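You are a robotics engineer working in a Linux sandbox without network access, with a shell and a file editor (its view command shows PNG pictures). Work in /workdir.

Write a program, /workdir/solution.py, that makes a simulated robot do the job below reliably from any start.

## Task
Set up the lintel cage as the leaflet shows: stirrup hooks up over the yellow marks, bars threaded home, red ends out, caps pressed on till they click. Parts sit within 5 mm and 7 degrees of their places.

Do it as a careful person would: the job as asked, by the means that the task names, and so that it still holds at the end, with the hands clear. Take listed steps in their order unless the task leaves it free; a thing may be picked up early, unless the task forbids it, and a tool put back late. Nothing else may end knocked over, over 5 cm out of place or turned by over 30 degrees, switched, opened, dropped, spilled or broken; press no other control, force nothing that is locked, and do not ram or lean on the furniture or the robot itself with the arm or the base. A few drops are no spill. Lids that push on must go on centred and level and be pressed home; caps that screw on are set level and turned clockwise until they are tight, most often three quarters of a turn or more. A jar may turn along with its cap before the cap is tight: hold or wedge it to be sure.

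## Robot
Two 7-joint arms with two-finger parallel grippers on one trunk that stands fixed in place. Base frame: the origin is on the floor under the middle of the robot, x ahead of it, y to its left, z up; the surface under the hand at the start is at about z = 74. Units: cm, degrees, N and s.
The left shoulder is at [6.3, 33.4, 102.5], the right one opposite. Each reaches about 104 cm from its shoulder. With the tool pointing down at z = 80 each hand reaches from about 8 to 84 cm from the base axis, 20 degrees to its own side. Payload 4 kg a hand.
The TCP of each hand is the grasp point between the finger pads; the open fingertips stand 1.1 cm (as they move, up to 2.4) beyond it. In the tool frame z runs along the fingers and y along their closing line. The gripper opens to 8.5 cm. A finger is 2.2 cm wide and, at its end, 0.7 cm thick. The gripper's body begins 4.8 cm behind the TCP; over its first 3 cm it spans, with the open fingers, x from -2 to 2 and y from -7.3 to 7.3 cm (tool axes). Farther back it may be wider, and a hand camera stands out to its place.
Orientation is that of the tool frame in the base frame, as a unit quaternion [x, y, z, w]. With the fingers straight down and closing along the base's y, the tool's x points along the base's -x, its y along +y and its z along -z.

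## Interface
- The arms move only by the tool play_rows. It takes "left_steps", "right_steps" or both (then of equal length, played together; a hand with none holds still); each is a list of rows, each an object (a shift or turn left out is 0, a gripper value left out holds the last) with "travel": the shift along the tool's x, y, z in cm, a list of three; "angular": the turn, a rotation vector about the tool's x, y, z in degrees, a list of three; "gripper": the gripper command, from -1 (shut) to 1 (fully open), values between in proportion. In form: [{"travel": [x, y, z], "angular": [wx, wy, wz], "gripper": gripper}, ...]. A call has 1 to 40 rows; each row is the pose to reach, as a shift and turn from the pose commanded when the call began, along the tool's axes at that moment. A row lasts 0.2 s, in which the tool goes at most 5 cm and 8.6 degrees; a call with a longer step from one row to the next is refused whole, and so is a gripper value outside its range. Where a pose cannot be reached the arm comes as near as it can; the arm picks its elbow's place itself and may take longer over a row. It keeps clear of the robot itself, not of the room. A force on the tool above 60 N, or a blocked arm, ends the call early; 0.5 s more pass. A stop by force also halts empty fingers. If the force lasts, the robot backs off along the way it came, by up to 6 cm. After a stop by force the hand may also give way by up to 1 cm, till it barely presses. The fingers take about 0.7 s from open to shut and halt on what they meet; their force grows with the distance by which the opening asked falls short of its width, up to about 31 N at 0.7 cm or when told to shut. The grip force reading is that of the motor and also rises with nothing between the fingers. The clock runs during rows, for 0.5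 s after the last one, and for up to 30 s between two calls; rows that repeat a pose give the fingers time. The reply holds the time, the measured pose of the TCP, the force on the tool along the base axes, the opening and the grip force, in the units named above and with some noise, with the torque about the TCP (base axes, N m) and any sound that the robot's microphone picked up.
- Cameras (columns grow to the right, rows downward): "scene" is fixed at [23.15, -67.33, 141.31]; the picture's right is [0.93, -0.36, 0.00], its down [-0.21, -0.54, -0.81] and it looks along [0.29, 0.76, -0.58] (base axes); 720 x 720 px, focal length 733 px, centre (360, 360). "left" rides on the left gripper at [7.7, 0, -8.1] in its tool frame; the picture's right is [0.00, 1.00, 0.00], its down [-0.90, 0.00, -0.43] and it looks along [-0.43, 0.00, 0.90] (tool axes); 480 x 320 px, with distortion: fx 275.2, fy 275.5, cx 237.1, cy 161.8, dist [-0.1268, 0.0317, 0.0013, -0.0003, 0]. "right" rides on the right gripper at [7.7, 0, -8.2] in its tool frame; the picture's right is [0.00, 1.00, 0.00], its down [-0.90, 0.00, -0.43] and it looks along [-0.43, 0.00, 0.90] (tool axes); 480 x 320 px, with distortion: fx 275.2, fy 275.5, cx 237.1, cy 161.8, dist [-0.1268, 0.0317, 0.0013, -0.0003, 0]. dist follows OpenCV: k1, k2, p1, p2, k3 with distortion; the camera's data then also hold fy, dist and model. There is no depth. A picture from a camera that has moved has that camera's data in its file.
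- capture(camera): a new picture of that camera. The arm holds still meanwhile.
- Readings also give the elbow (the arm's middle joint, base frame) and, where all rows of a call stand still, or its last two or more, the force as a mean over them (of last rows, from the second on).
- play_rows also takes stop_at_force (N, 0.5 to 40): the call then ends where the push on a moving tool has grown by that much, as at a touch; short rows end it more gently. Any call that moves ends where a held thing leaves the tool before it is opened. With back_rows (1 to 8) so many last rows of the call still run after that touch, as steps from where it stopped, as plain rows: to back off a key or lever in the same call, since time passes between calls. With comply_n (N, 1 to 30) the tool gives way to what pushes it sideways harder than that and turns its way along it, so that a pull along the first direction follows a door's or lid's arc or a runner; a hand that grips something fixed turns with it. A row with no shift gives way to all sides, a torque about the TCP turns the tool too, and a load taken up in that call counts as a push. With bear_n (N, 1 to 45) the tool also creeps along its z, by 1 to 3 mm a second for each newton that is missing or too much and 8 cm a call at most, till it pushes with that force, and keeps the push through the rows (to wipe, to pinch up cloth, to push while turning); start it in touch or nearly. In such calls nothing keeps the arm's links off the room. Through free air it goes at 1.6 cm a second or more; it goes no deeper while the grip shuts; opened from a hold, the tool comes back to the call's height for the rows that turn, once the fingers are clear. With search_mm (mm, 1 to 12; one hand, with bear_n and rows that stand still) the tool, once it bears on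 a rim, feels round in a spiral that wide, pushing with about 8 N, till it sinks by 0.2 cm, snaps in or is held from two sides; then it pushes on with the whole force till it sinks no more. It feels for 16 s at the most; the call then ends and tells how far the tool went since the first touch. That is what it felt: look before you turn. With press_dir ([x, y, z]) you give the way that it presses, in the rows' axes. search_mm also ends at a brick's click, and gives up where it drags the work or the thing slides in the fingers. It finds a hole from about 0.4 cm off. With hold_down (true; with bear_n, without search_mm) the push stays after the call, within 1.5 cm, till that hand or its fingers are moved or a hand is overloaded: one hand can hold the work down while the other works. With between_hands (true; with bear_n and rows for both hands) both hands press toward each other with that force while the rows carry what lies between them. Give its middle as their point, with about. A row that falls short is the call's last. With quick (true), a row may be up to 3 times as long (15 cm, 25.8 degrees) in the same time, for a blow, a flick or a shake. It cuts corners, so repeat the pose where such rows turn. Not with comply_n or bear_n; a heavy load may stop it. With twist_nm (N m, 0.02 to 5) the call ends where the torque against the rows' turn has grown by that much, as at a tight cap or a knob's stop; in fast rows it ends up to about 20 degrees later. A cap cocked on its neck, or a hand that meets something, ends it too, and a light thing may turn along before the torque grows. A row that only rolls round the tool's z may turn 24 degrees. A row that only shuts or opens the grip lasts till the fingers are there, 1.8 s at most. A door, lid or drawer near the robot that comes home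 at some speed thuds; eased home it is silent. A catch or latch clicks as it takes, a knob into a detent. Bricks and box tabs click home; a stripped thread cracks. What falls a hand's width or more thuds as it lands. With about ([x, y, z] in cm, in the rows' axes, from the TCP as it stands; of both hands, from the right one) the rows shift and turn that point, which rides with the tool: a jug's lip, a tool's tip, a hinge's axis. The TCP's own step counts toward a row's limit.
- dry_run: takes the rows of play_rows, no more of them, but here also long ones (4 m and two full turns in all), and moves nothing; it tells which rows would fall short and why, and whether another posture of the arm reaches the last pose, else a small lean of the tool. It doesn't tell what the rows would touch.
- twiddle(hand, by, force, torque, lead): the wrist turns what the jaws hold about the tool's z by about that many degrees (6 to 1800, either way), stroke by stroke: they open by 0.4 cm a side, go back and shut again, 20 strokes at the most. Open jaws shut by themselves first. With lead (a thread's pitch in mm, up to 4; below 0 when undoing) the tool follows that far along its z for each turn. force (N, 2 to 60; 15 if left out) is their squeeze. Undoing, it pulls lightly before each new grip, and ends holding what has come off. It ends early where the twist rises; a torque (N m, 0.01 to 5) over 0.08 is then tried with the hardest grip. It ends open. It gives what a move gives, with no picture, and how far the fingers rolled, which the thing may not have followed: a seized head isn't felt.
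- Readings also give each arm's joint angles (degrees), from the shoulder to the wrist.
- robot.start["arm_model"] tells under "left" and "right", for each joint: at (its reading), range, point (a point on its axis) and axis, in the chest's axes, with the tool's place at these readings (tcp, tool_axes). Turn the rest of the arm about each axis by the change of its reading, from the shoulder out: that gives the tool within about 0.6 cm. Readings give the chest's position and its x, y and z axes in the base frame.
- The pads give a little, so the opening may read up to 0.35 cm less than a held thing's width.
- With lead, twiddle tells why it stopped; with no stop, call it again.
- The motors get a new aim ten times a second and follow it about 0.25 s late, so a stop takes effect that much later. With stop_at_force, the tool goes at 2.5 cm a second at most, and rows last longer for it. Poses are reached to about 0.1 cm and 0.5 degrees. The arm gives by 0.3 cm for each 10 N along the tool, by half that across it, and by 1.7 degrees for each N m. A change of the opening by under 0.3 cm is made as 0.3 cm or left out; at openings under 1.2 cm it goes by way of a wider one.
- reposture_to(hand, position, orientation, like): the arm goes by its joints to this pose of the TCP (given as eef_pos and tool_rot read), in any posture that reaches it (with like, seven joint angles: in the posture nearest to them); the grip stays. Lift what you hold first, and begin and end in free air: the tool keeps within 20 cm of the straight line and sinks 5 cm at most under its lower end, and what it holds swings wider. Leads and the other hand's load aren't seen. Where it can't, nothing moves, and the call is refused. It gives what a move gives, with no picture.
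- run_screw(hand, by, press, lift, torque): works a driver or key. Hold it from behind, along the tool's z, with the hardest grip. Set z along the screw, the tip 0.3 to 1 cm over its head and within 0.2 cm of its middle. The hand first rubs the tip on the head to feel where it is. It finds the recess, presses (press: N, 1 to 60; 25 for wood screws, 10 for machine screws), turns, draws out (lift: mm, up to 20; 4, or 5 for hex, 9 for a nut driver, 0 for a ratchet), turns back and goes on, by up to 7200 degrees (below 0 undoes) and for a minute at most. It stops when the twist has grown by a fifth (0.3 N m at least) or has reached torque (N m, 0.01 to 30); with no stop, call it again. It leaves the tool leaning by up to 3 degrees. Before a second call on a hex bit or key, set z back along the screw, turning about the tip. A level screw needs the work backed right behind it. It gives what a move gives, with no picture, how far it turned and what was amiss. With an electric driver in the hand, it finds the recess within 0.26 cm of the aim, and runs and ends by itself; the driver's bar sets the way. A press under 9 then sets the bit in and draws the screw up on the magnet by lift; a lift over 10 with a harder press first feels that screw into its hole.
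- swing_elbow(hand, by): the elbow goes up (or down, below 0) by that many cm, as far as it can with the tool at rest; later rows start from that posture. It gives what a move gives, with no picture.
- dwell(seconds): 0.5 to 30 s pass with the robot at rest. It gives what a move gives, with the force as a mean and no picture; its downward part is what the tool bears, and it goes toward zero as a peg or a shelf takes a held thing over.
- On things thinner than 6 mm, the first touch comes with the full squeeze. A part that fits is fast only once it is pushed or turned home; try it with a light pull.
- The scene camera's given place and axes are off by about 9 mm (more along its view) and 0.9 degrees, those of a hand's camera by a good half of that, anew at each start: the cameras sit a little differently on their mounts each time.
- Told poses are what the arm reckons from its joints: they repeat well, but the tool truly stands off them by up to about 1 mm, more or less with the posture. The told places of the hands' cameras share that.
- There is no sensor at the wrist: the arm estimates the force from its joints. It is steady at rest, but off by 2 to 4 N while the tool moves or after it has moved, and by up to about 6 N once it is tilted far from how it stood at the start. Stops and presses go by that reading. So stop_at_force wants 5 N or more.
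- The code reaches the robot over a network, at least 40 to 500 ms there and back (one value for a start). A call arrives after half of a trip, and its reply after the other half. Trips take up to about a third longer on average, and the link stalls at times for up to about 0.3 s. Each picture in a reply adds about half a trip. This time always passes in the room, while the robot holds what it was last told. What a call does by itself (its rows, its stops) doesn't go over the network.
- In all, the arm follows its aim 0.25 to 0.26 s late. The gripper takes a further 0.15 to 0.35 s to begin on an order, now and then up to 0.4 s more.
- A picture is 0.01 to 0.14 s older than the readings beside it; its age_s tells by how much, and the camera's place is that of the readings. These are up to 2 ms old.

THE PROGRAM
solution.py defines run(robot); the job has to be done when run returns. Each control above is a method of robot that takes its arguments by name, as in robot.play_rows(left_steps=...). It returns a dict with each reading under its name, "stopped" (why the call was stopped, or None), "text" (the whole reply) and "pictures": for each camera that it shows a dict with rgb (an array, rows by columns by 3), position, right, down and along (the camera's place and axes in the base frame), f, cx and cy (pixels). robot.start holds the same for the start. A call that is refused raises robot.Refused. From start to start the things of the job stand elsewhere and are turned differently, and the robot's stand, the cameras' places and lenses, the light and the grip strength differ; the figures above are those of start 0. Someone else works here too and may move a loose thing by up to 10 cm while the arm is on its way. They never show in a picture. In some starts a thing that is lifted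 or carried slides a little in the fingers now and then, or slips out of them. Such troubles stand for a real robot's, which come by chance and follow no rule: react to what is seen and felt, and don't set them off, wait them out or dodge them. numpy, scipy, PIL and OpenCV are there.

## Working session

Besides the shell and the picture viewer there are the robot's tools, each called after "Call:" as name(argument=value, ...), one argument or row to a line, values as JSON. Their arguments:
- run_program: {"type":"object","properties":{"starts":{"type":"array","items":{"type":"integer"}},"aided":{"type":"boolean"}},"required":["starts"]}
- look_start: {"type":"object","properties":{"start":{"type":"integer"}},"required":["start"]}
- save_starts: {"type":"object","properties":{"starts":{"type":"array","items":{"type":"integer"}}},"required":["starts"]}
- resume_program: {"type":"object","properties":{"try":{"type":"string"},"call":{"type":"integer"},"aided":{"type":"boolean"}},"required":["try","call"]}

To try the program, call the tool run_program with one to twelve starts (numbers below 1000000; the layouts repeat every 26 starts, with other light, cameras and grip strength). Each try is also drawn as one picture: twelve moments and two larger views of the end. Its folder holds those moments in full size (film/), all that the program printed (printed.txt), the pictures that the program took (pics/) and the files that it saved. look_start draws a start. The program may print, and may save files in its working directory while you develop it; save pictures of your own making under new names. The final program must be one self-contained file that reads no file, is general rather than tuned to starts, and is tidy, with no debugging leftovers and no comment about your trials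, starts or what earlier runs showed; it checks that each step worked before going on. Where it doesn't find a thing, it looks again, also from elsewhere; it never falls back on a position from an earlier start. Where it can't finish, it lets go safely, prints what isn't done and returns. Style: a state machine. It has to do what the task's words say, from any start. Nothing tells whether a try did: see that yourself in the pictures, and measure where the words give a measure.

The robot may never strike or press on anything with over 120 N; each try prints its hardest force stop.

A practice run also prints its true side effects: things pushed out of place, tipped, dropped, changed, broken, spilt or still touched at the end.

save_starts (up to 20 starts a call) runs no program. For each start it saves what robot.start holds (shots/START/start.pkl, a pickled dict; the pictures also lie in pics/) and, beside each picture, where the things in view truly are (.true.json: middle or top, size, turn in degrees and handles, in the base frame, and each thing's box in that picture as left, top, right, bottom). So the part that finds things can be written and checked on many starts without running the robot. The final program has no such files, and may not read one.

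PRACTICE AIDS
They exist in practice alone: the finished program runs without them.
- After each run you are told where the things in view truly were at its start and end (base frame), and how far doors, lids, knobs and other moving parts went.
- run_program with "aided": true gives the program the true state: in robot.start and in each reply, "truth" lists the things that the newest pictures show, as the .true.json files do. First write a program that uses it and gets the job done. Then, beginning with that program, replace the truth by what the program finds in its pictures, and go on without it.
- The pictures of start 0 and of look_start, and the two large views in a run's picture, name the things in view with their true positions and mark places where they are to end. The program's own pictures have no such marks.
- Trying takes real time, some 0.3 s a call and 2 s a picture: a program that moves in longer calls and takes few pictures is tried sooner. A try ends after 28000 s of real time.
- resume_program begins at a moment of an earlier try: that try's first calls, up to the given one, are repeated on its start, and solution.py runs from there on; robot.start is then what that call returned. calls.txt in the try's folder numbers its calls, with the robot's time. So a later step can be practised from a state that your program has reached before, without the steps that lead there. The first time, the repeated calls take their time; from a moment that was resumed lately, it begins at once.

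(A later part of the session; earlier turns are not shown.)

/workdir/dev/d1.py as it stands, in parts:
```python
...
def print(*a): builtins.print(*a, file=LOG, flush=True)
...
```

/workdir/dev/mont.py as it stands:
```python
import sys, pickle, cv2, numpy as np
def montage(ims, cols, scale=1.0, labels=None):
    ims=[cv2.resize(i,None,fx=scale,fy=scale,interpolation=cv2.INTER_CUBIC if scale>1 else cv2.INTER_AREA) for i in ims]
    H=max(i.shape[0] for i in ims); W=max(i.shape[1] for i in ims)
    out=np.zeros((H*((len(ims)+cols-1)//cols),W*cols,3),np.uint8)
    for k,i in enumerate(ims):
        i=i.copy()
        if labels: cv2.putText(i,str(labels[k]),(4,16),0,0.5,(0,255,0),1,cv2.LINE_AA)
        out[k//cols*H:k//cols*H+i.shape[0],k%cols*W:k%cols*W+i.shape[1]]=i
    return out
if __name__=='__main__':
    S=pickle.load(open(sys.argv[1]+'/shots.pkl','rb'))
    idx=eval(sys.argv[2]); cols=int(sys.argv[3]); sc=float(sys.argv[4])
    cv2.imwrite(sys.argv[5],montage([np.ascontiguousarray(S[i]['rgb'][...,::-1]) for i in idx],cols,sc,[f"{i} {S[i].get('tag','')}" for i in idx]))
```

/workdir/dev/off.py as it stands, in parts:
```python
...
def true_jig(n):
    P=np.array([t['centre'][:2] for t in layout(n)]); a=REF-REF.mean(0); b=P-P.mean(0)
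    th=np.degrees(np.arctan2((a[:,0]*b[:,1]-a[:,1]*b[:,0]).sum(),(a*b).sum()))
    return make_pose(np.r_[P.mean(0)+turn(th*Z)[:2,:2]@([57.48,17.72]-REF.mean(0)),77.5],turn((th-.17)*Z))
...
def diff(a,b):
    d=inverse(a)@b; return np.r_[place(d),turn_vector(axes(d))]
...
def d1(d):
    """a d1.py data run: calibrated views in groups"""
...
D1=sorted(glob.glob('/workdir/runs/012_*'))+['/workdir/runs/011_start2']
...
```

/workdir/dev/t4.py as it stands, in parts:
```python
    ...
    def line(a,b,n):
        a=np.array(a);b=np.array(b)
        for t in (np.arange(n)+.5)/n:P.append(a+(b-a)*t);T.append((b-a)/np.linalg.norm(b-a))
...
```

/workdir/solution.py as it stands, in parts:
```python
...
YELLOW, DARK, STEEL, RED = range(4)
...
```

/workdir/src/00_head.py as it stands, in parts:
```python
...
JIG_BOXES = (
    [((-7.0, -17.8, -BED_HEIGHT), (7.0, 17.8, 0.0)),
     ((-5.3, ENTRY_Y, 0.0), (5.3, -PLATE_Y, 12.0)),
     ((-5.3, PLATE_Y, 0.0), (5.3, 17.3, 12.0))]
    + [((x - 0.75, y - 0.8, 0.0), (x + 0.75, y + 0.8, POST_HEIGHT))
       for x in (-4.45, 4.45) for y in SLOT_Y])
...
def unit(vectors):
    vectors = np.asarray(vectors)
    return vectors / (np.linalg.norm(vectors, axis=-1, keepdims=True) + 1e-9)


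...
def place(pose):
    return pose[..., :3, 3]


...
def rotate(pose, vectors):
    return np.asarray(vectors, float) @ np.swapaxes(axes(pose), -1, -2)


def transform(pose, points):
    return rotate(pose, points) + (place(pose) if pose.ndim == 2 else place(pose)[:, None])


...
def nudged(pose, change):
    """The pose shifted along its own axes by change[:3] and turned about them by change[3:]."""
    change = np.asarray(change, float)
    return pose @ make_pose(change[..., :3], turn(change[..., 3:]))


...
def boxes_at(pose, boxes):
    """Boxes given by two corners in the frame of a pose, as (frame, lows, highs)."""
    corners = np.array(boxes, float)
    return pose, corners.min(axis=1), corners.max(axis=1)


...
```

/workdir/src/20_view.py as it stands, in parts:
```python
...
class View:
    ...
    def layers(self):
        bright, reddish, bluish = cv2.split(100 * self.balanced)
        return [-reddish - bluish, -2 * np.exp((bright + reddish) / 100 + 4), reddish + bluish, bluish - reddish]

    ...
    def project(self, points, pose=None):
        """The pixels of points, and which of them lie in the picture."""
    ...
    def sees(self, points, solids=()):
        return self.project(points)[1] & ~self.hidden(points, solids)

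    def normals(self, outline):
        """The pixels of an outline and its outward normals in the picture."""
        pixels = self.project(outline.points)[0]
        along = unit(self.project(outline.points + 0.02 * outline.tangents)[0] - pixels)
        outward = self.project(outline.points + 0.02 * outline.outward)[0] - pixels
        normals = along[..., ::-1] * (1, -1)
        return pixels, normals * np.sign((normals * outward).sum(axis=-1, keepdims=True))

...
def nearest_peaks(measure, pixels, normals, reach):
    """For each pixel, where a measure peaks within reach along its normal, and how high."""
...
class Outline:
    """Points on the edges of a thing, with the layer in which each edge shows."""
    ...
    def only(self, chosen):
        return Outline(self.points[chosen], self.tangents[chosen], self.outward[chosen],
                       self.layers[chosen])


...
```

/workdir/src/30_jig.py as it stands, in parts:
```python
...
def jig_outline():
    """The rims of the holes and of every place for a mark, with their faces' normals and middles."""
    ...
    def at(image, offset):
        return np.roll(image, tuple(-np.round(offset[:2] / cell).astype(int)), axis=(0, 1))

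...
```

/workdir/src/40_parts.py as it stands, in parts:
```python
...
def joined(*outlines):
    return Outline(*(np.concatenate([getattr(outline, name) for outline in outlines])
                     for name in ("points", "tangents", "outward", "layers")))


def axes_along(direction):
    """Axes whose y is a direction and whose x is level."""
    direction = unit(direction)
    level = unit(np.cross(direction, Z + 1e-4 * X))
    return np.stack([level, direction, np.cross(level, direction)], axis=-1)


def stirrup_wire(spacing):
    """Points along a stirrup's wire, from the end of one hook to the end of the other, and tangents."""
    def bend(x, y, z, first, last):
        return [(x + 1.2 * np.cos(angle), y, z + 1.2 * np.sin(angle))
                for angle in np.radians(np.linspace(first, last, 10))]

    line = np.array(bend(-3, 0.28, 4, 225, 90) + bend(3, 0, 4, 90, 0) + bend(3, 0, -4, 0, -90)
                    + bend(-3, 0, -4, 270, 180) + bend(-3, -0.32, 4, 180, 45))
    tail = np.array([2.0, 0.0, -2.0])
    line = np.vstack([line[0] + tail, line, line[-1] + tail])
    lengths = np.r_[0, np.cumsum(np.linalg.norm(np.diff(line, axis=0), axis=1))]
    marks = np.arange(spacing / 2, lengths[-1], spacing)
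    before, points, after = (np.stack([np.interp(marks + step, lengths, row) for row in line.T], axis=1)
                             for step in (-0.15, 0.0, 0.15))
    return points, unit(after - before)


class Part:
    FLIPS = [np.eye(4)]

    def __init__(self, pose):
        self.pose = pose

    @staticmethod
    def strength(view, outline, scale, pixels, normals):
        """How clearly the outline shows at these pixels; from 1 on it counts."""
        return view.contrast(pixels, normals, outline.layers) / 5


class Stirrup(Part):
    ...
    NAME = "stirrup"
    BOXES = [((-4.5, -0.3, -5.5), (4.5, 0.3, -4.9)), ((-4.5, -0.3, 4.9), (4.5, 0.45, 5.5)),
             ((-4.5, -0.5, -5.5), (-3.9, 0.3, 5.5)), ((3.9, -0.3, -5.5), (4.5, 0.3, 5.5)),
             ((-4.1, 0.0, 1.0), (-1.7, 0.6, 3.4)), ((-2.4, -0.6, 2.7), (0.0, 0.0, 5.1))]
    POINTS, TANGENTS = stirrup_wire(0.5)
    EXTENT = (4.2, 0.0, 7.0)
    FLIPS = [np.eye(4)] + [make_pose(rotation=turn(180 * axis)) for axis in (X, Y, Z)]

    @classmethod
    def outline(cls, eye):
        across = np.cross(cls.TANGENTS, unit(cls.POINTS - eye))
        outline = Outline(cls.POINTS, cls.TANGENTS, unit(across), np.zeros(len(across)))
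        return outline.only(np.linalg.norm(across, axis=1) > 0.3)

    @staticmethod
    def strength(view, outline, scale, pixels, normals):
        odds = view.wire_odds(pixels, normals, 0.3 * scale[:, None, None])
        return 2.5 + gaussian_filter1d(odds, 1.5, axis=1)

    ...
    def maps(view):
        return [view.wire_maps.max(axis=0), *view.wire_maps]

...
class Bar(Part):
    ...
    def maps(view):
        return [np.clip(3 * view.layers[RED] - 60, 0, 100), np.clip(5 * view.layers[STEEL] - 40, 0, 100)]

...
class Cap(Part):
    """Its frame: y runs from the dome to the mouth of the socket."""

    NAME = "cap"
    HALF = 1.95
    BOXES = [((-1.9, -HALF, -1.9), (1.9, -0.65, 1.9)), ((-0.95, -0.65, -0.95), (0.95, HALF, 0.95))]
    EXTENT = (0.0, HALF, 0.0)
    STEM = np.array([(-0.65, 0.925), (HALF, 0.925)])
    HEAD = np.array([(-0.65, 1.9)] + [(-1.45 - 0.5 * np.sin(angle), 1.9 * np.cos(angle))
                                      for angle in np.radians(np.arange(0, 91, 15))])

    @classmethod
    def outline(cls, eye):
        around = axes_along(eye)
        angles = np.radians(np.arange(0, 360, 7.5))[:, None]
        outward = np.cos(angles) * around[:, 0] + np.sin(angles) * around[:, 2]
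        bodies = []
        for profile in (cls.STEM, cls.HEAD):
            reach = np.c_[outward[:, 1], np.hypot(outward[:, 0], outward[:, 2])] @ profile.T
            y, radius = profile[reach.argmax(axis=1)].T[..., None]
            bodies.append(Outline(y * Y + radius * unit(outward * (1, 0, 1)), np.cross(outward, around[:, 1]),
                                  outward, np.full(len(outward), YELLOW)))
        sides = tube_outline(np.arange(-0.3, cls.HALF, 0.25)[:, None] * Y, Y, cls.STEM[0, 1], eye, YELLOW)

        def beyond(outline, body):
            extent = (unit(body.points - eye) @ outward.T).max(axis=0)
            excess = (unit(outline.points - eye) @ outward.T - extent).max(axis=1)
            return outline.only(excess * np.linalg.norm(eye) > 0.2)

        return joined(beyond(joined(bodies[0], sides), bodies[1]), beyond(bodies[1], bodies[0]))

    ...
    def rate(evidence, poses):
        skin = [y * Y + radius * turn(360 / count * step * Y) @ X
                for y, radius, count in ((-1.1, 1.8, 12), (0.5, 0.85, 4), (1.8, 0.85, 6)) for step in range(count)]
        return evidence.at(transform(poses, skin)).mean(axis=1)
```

View /workdir/v/a.png

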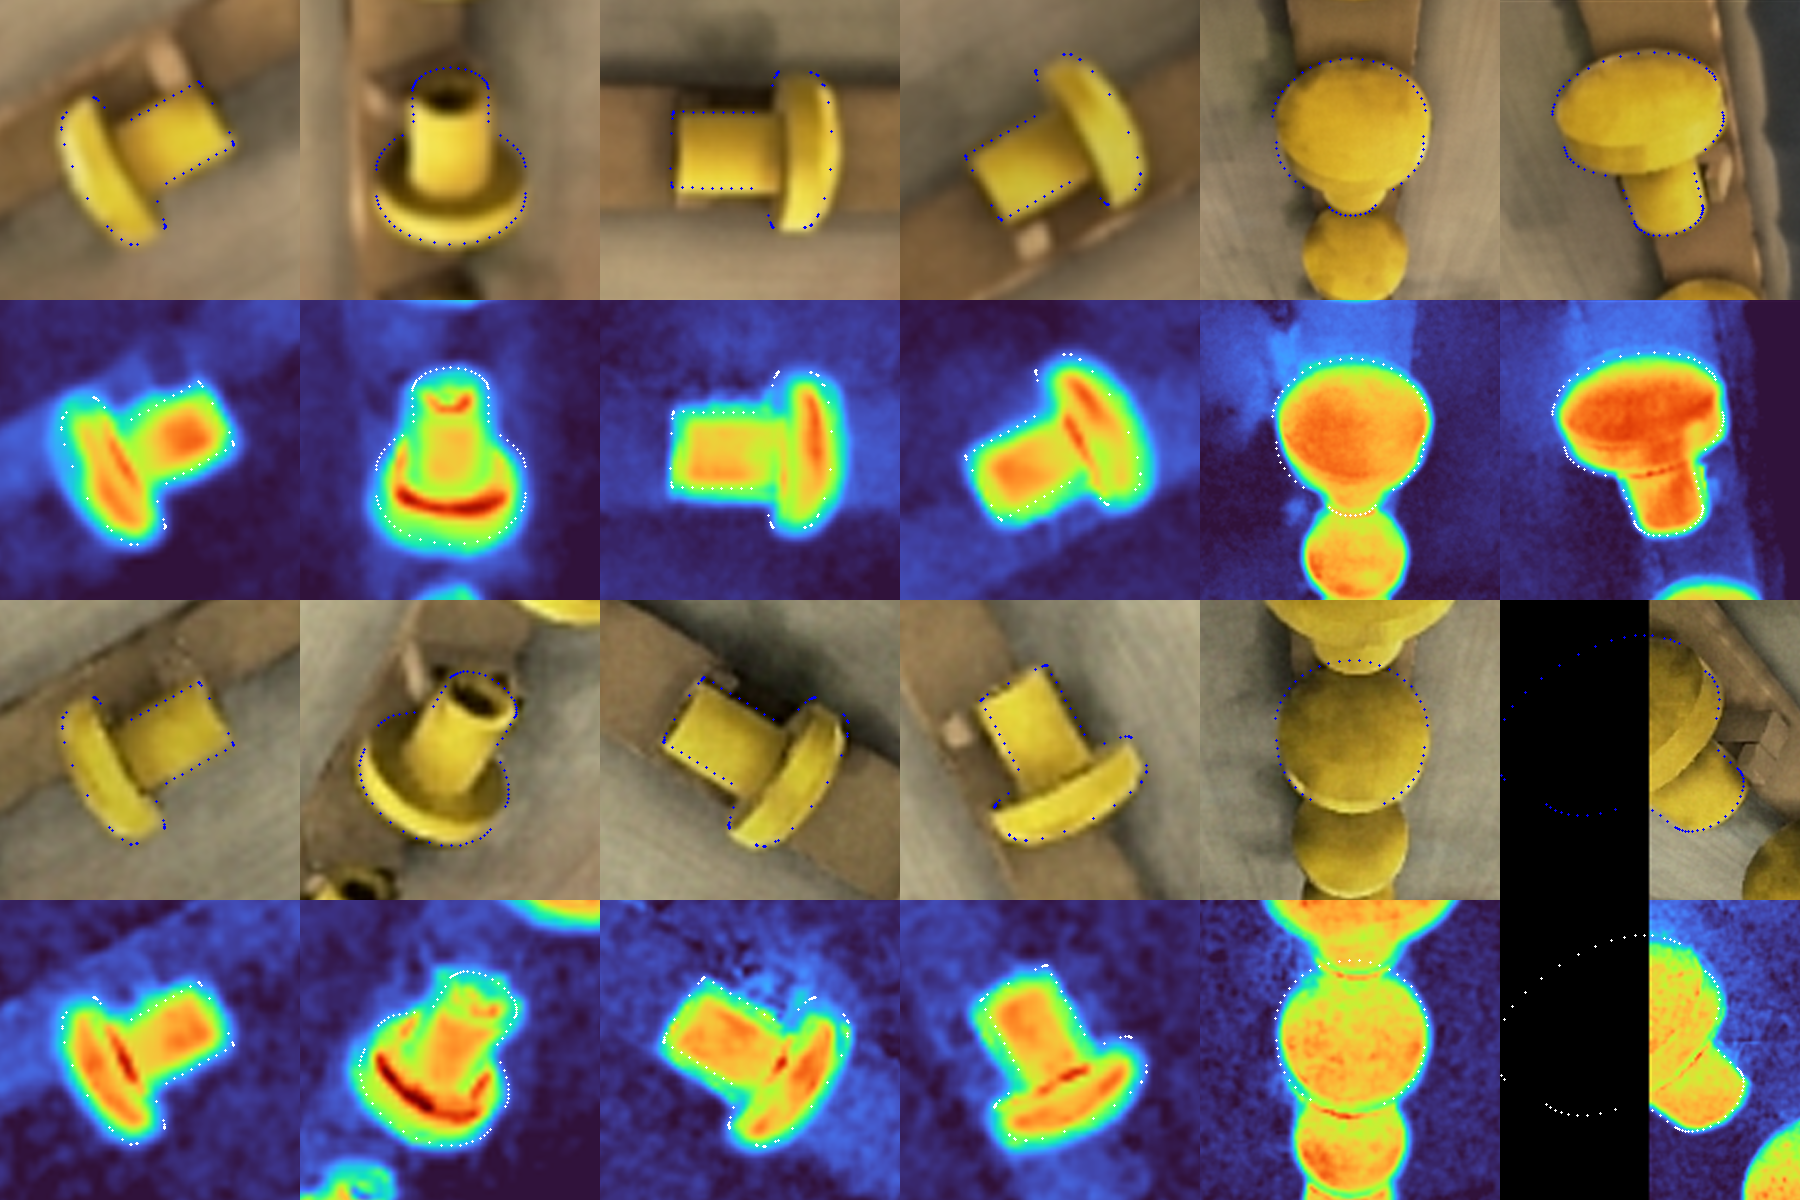

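```bash
cd /workdir && python - <<'E'
s=open('src/40_parts.py').read()
a=s.index("        around = axes_along(eye)"); b=s.index("    @staticmethod\n    def maps(view):\n        return [np.clip(3 * view.layers[YELLOW]")
s=s[:a]+'''        def flat(points):
            local = (eye - points) @ axes_along(eye)
            return np.float32(local[:, ::2] / local[:, 1:2] * np.linalg.norm(eye))

        rims = [body[cv2.convexHull(flat(body), returnPoints=False)[:, 0]] for body in (cls.STEM, cls.HEAD)]
        outlines = []
        for rim, other in zip(rims, rims[::-1]):
            loop = np.r_[rim, rim[:1]]
            points, tangents = evenly(loop, 0.25, flat(loop))
            across = np.cross(tangents, points - eye)
            outward = unit(across * ((points - rim.mean(axis=0)) * across).sum(axis=1, keepdims=True))
            free = [cv2.pointPolygonTest(flat(other), point.tolist(), True) < -0.25 for point in flat(points)]
            outlines.append(Outline(points, tangents, outward, np.full(len(points), YELLOW)).only(free))
        return joined(*outlines)

'''+s[b:]
a=s.index("    STEM = np.array"); b=s.index("    @classmethod\n    def outline(cls, eye):\n        def flat")
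s=s[:a]+'''    STEM = rings([(-0.65, 0.925), (HALF, 0.925)], 24)
    HEAD = rings([(-0.65, 1.9), (-1.4, 1.9), (-1.8, 1.2), (-HALF, 0.5)], 24)

'''+s[b:]
a=s.index("    line = np.vstack([line[0]"); b=s.index("class Part:")
s=s[:a]+'''    line = np.vstack([line[0] + tail, line, line[-1] + tail])
    return evenly(line, spacing, line)


'''+s[b:]
s=s.replace('''def stirrup_wire(spacing):''','''def rings(profile, count):
    """Points on circles about the y axis, each given by its y and its radius."""
    return np.array([(radius * np.cos(angle), y, radius * np.sin(angle))
                     for y, radius in profile for angle in np.arange(count) * 2 * np.pi / count])


def evenly(line, spacing, image):
    """Points along a line and its tangents there, evenly spaced along an image of the line."""
    lengths = np.r_[0, np.cumsum(np.linalg.norm(np.diff(image, axis=0), axis=1))]
    marks = np.arange(spacing / 2, lengths[-1], spacing)
    before, points, after = (np.stack([np.interp(marks + step, lengths, row) for row in line.T], axis=1)
                             for step in (-spacing / 3, 0.0, spacing / 3))
    return points, unit(after - before)


def stirrup_wire(spacing):''')
a=s.index("        skin = [y * Y"); b=s.index("        return evidence.at(transform(poses, skin))")
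s=s[:a]+"        skin = np.r_[rings([(-1.1, 1.8)], 12), rings([(0.5, 0.85), (1.8, 0.85)], 5)]\n"+s[b:]
open('src/40_parts.py','w').write(s)
E
cat > dev/t15.py <<'E'
exec(open('dev/off.py').read())
from scipy.optimize import least_squares
# 1: lens test on the jig with all views of the run
outline,faces,middles=jig_outline()
for d in D1:
    g=d1(d); j=g['jig']; res=[]
    for name,V in(('cal',g['left']+g['right']),('all',[v for v in g['V'] if v not in g['s0'][3::2]+g['s1'][3::2]])):
        M=[]
        for v in V:
            e=outline.at(j); fac=(unit(place(v.pose)-e.points)*rotate(j,faces)).sum(1)>.3
            there=(e.layers==DARK)|(np.sign(middles[:,0])==np.where(np.round(middles[:,1]/5.5)%2==0,-1,1))
            i=np.flatnonzero(fac&there&v.sees(e.points,[boxes_at(j,JIG_BOXES)])); px,n=v.normals(e.only(i))
            f,c=nearest_peaks(partial(v.contrast,layers=e.layers[i]),px,n,3); ok=c>12; M.append((v,i[ok],f[ok],n[ok]))
        for lens in (0,1):
            def mis(x):
                P=transform(nudged(j,x[:6]),outline.points); o=[]
                for v,i,f,n in M:
                    y=x[6:15] if v.arm.side=='left' else x[15:24]
                    u=v.project(P[i],nudged(v.told,y[:6]))[0]; u=(u-v.centre)*(1+y[6]/100)+v.centre+y[7:9]; o.append(((u-f)*n).sum(1))
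                return np.concatenate(o+[x[3:5]*100]+[x[k:k+3]*(.3 if lens else 300) for k in(12,21)])
            r=least_squares(mis,np.r_[np.zeros(6),g['A']['left'].mount,0,0,0,g['A']['right'].mount,0,0,0],loss='cauchy',f_scale=.5)
            if name=='all' or not lens: print(g['n'],name,lens,'%.3f'%np.median(np.abs(r.fun)),diff(true_jig(g['n']),nudged(j,r.x[:6]))[[0,1,2,5]],r.x[6:15],r.x[15:])
E
python dev/t15.py
```

```text
11 cal 0 0.275 [0.07 0.1  0.04 0.32] [-0.01 -0.5  -0.01  0.25  0.95  0.24 -0.    0.   -0.  ] [-0.74 -0.95 -0.27 -0.2   0.61 -0.06 -0.   -0.    0.  ]
11 all 0 0.276 [ 0.06  0.08  0.04 -0.  ] [ 0.05 -0.55 -0.01  0.15  0.81  0.51  0.   -0.   -0.  ] [-0.51 -0.92 -0.28 -0.11  0.28  0.1  -0.   -0.   -0.  ]
11 all 1 0.260 [0.07 0.09 0.04 0.02] [ 0.03 -0.57 -0.06  0.34  0.66  0.48  0.22 -0.95 -1.15] [-0.56 -0.95 -0.07 -0.02  0.16  0.12 -0.5  -0.97 -0.57]
13 cal 0 0.385 [ 0.01  0.2  -0.09  0.1 ] [-0.    0.21 -0.95 -0.04 -0.38  0.08  0.   -0.    0.  ] [-0.38 -0.31  0.08 -0.02  0.04 -0.03 -0.    0.   -0.  ]
13 all 0 0.357 [-0.05  0.19 -0.03  0.08] [-0.07  0.33 -0.98  0.09 -0.27  0.09  0.   -0.   -0.  ] [-0.31 -0.25 -0.08  0.04 -0.06 -0.12 -0.    0.   -0.  ]
13 all 1 0.345 [-0.05  0.2  -0.03  0.09] [-0.08  0.31 -1.05  0.19 -0.42  0.08  0.27 -0.79 -0.7 ] [-0.34 -0.31  0.19  0.26  0.06 -0.1  -0.66  0.45 -1.55]
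17 cal 0 0.301 [ 0.09  0.13 -0.2   0.45] [-0.59 -0.15  0.89  0.03  0.14  0.03  0.   -0.   -0.  ] [-0.59 -0.48 -0.44  0.23 -0.05 -0.29  0.    0.   -0.  ]
17 all 0 0.354 [ 0.06  0.09 -0.09  0.1 ] [-0.5  -0.1   0.8   0.02  0.02  0.38 -0.   -0.   -0.  ] [-0.43 -0.35 -0.45  0.27 -0.16  0.07  0.   -0.   -0.  ]
17 all 1 0.335 [ 0.07  0.09 -0.1   0.11] [-0.53 -0.14  0.88  0.35 -0.16  0.37 -0.24 -1.18 -1.89] [-0.47 -0.4  -0.72  0.36 -0.16  0.08  0.77 -0.28 -0.9 ]
18 cal 0 0.287 [0.05 0.07 0.05 0.26] [-0.04 -0.65 -0.7  -0.22  0.92 -0.45  0.   -0.   -0.  ] [-1.08  0.21  0.93 -0.19  0.29 -0.06 -0.   -0.   -0.  ]
18 all 0 0.302 [ 0.04  0.03  0.06 -0.07] [ 0.02 -0.68 -0.69 -0.28  0.81 -0.1   0.   -0.   -0.  ] [-0.88  0.22  0.93 -0.14  0.04  0.16 -0.   -0.   -0.  ]
18 all 1 0.293 [ 0.04  0.04  0.06 -0.06] [-0.01 -0.71 -0.71 -0.09  0.63 -0.12  0.1  -1.15 -1.26] [-0.9   0.21  1.01 -0.09 -0.05  0.17 -0.22 -0.59 -0.33]
21 cal 0 0.306 [-0.02  0.03 -0.05 -0.27] [ 0.44  0.03  0.5  -0.45 -0.17  0.42  0.   -0.   -0.  ] [ 0.35 -0.41 -0.81 -0.17  0.33  0.42 -0.    0.   -0.  ]
21 all 0 0.336 [-0.03  0.07 -0.03  0.02] [ 0.43  0.11  0.48 -0.3  -0.12  0.14  0.    0.   -0.  ] [ 0.28 -0.27 -0.89  0.05  0.43  0.18 -0.    0.   -0.  ]
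21 all 1 0.319 [-0.04  0.07 -0.03 -0.  ] [ 0.46  0.1   0.45 -0.29 -0.06  0.16  0.1   0.57 -0.17] [ 0.22 -0.37 -0.6   0.44  0.38  0.18 -0.65 -0.73 -2.68]
24 cal 0 0.249 [-0.01  0.03 -0.03  0.12] [-0.41 -0.31  0.08 -0.17  0.31 -0.44  0.   -0.    0.  ] [ 0.16 -0.76  0.26 -0.1  -0.03 -0.55  0.   -0.   -0.  ]
24 all 0 0.286 [-0.01  0.01 -0.03 -0.06] [-0.41 -0.28  0.11 -0.14  0.32 -0.25  0.   -0.   -0.  ] [ 0.28 -0.72  0.23  0.01 -0.21 -0.52 -0.   -0.   -0.  ]
24 all 1 0.275 [-0.01  0.02 -0.03 -0.06] [-0.41 -0.31  0.09 -0.01  0.24 -0.26  0.1  -0.4  -0.83] [ 0.26 -0.73  0.35  0.31 -0.39 -0.5  -0.35 -1.01 -1.51]
5 cal 0 0.229 [-0.11  0.08  0.05 -0.11] [-0.21 -0.1  -0.06  0.09 -0.45  0.78 -0.   -0.    0.  ] [-0.48 -0.31 -0.32 -0.06 -0.05  0.24  0.    0.   -0.  ]
5 all 0 0.235 [-0.11  0.08  0.04 -0.05] [-0.32 -0.09 -0.04  0.11 -0.28  0.78  0.   -0.    0.  ] [-0.49 -0.27 -0.24  0.01 -0.03  0.14  0.   -0.   -0.  ]
5 all 1 0.225 [-0.12  0.09  0.04 -0.04] [-0.35 -0.08 -0.03  0.1  -0.44  0.76 -0.02 -1.13  0.2 ] [-0.5  -0.28 -0.27  0.2  -0.1   0.11  0.12 -0.49 -0.97]
7 cal 0 0.394 [ 0.01  0.05  0.07 -0.21] [ 0.44  0.23 -0.64  0.61 -0.22 -0.4  -0.   -0.    0.  ] [-0.18 -0.08  0.02  0.11  0.64  0.4   0.   -0.   -0.  ]
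7 all 0 0.371 [ 0.06 -0.    0.06 -0.24] [ 0.43  0.24 -0.66  0.63 -0.25 -0.26  0.   -0.   -0.  ] [-0.21 -0.13 -0.04  0.02  0.65  0.27  0.   -0.   -0.  ]
7 all 1 0.366 [ 0.05  0.01  0.04 -0.23] [ 0.37  0.19 -0.65  0.77 -0.53 -0.28  0.06 -1.97 -1.1 ] [-0.22 -0.13 -0.2   0.25  0.43  0.26  0.51 -1.25 -1.03]
9 cal 0 0.274 [-0.03  0.04 -0.02  0.03] [-0.21  0.02  0.65 -0.73 -0.02 -0.34 -0.   -0.   -0.  ] [ 0.08 -0.15  1.19 -0.59  0.21 -0.01 -0.    0.   -0.  ]
9 all 0 0.307 [-0.04  0.04 -0.01 -0.04] [-0.17 -0.01  0.66 -0.79 -0.1  -0.28  0.   -0.   -0.  ] [ 0.08 -0.17  1.19 -0.63  0.2   0.07  0.    0.   -0.  ]
9 all 1 0.308 [-0.04  0.04 -0.   -0.05] [-0.17 -0.03  0.67 -0.64 -0.15 -0.27 -0.02 -0.26 -0.91] [ 0.09 -0.18  1.15 -0.39  0.3   0.07  0.16  0.5  -1.23]
2 cal 0 0.333 [ 0.05  0.13 -0.02 -0.28] [ 0.01  0.26  0.37 -0.62 -0.21  0.12  0.   -0.   -0.  ] [ 0.01 -0.16  0.34  0.31 -0.04  0.76  0.   -0.   -0.  ]
2 all 0 0.366 [ 0.07  0.13 -0.02  0.05] [ 0.    0.15  0.32 -0.8  -0.13 -0.14  0.   -0.   -0.  ] [-0.17 -0.19  0.29  0.26  0.16  0.53  0.   -0.   -0.  ]
2 all 1 0.358 [ 0.08  0.14 -0.02  0.05] [-0.01  0.13  0.32 -0.65 -0.23 -0.15  0.06 -0.62 -0.95] [-0.2  -0.22  0.26  0.48 -0.18  0.54  0.13 -1.98 -1.29]
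```

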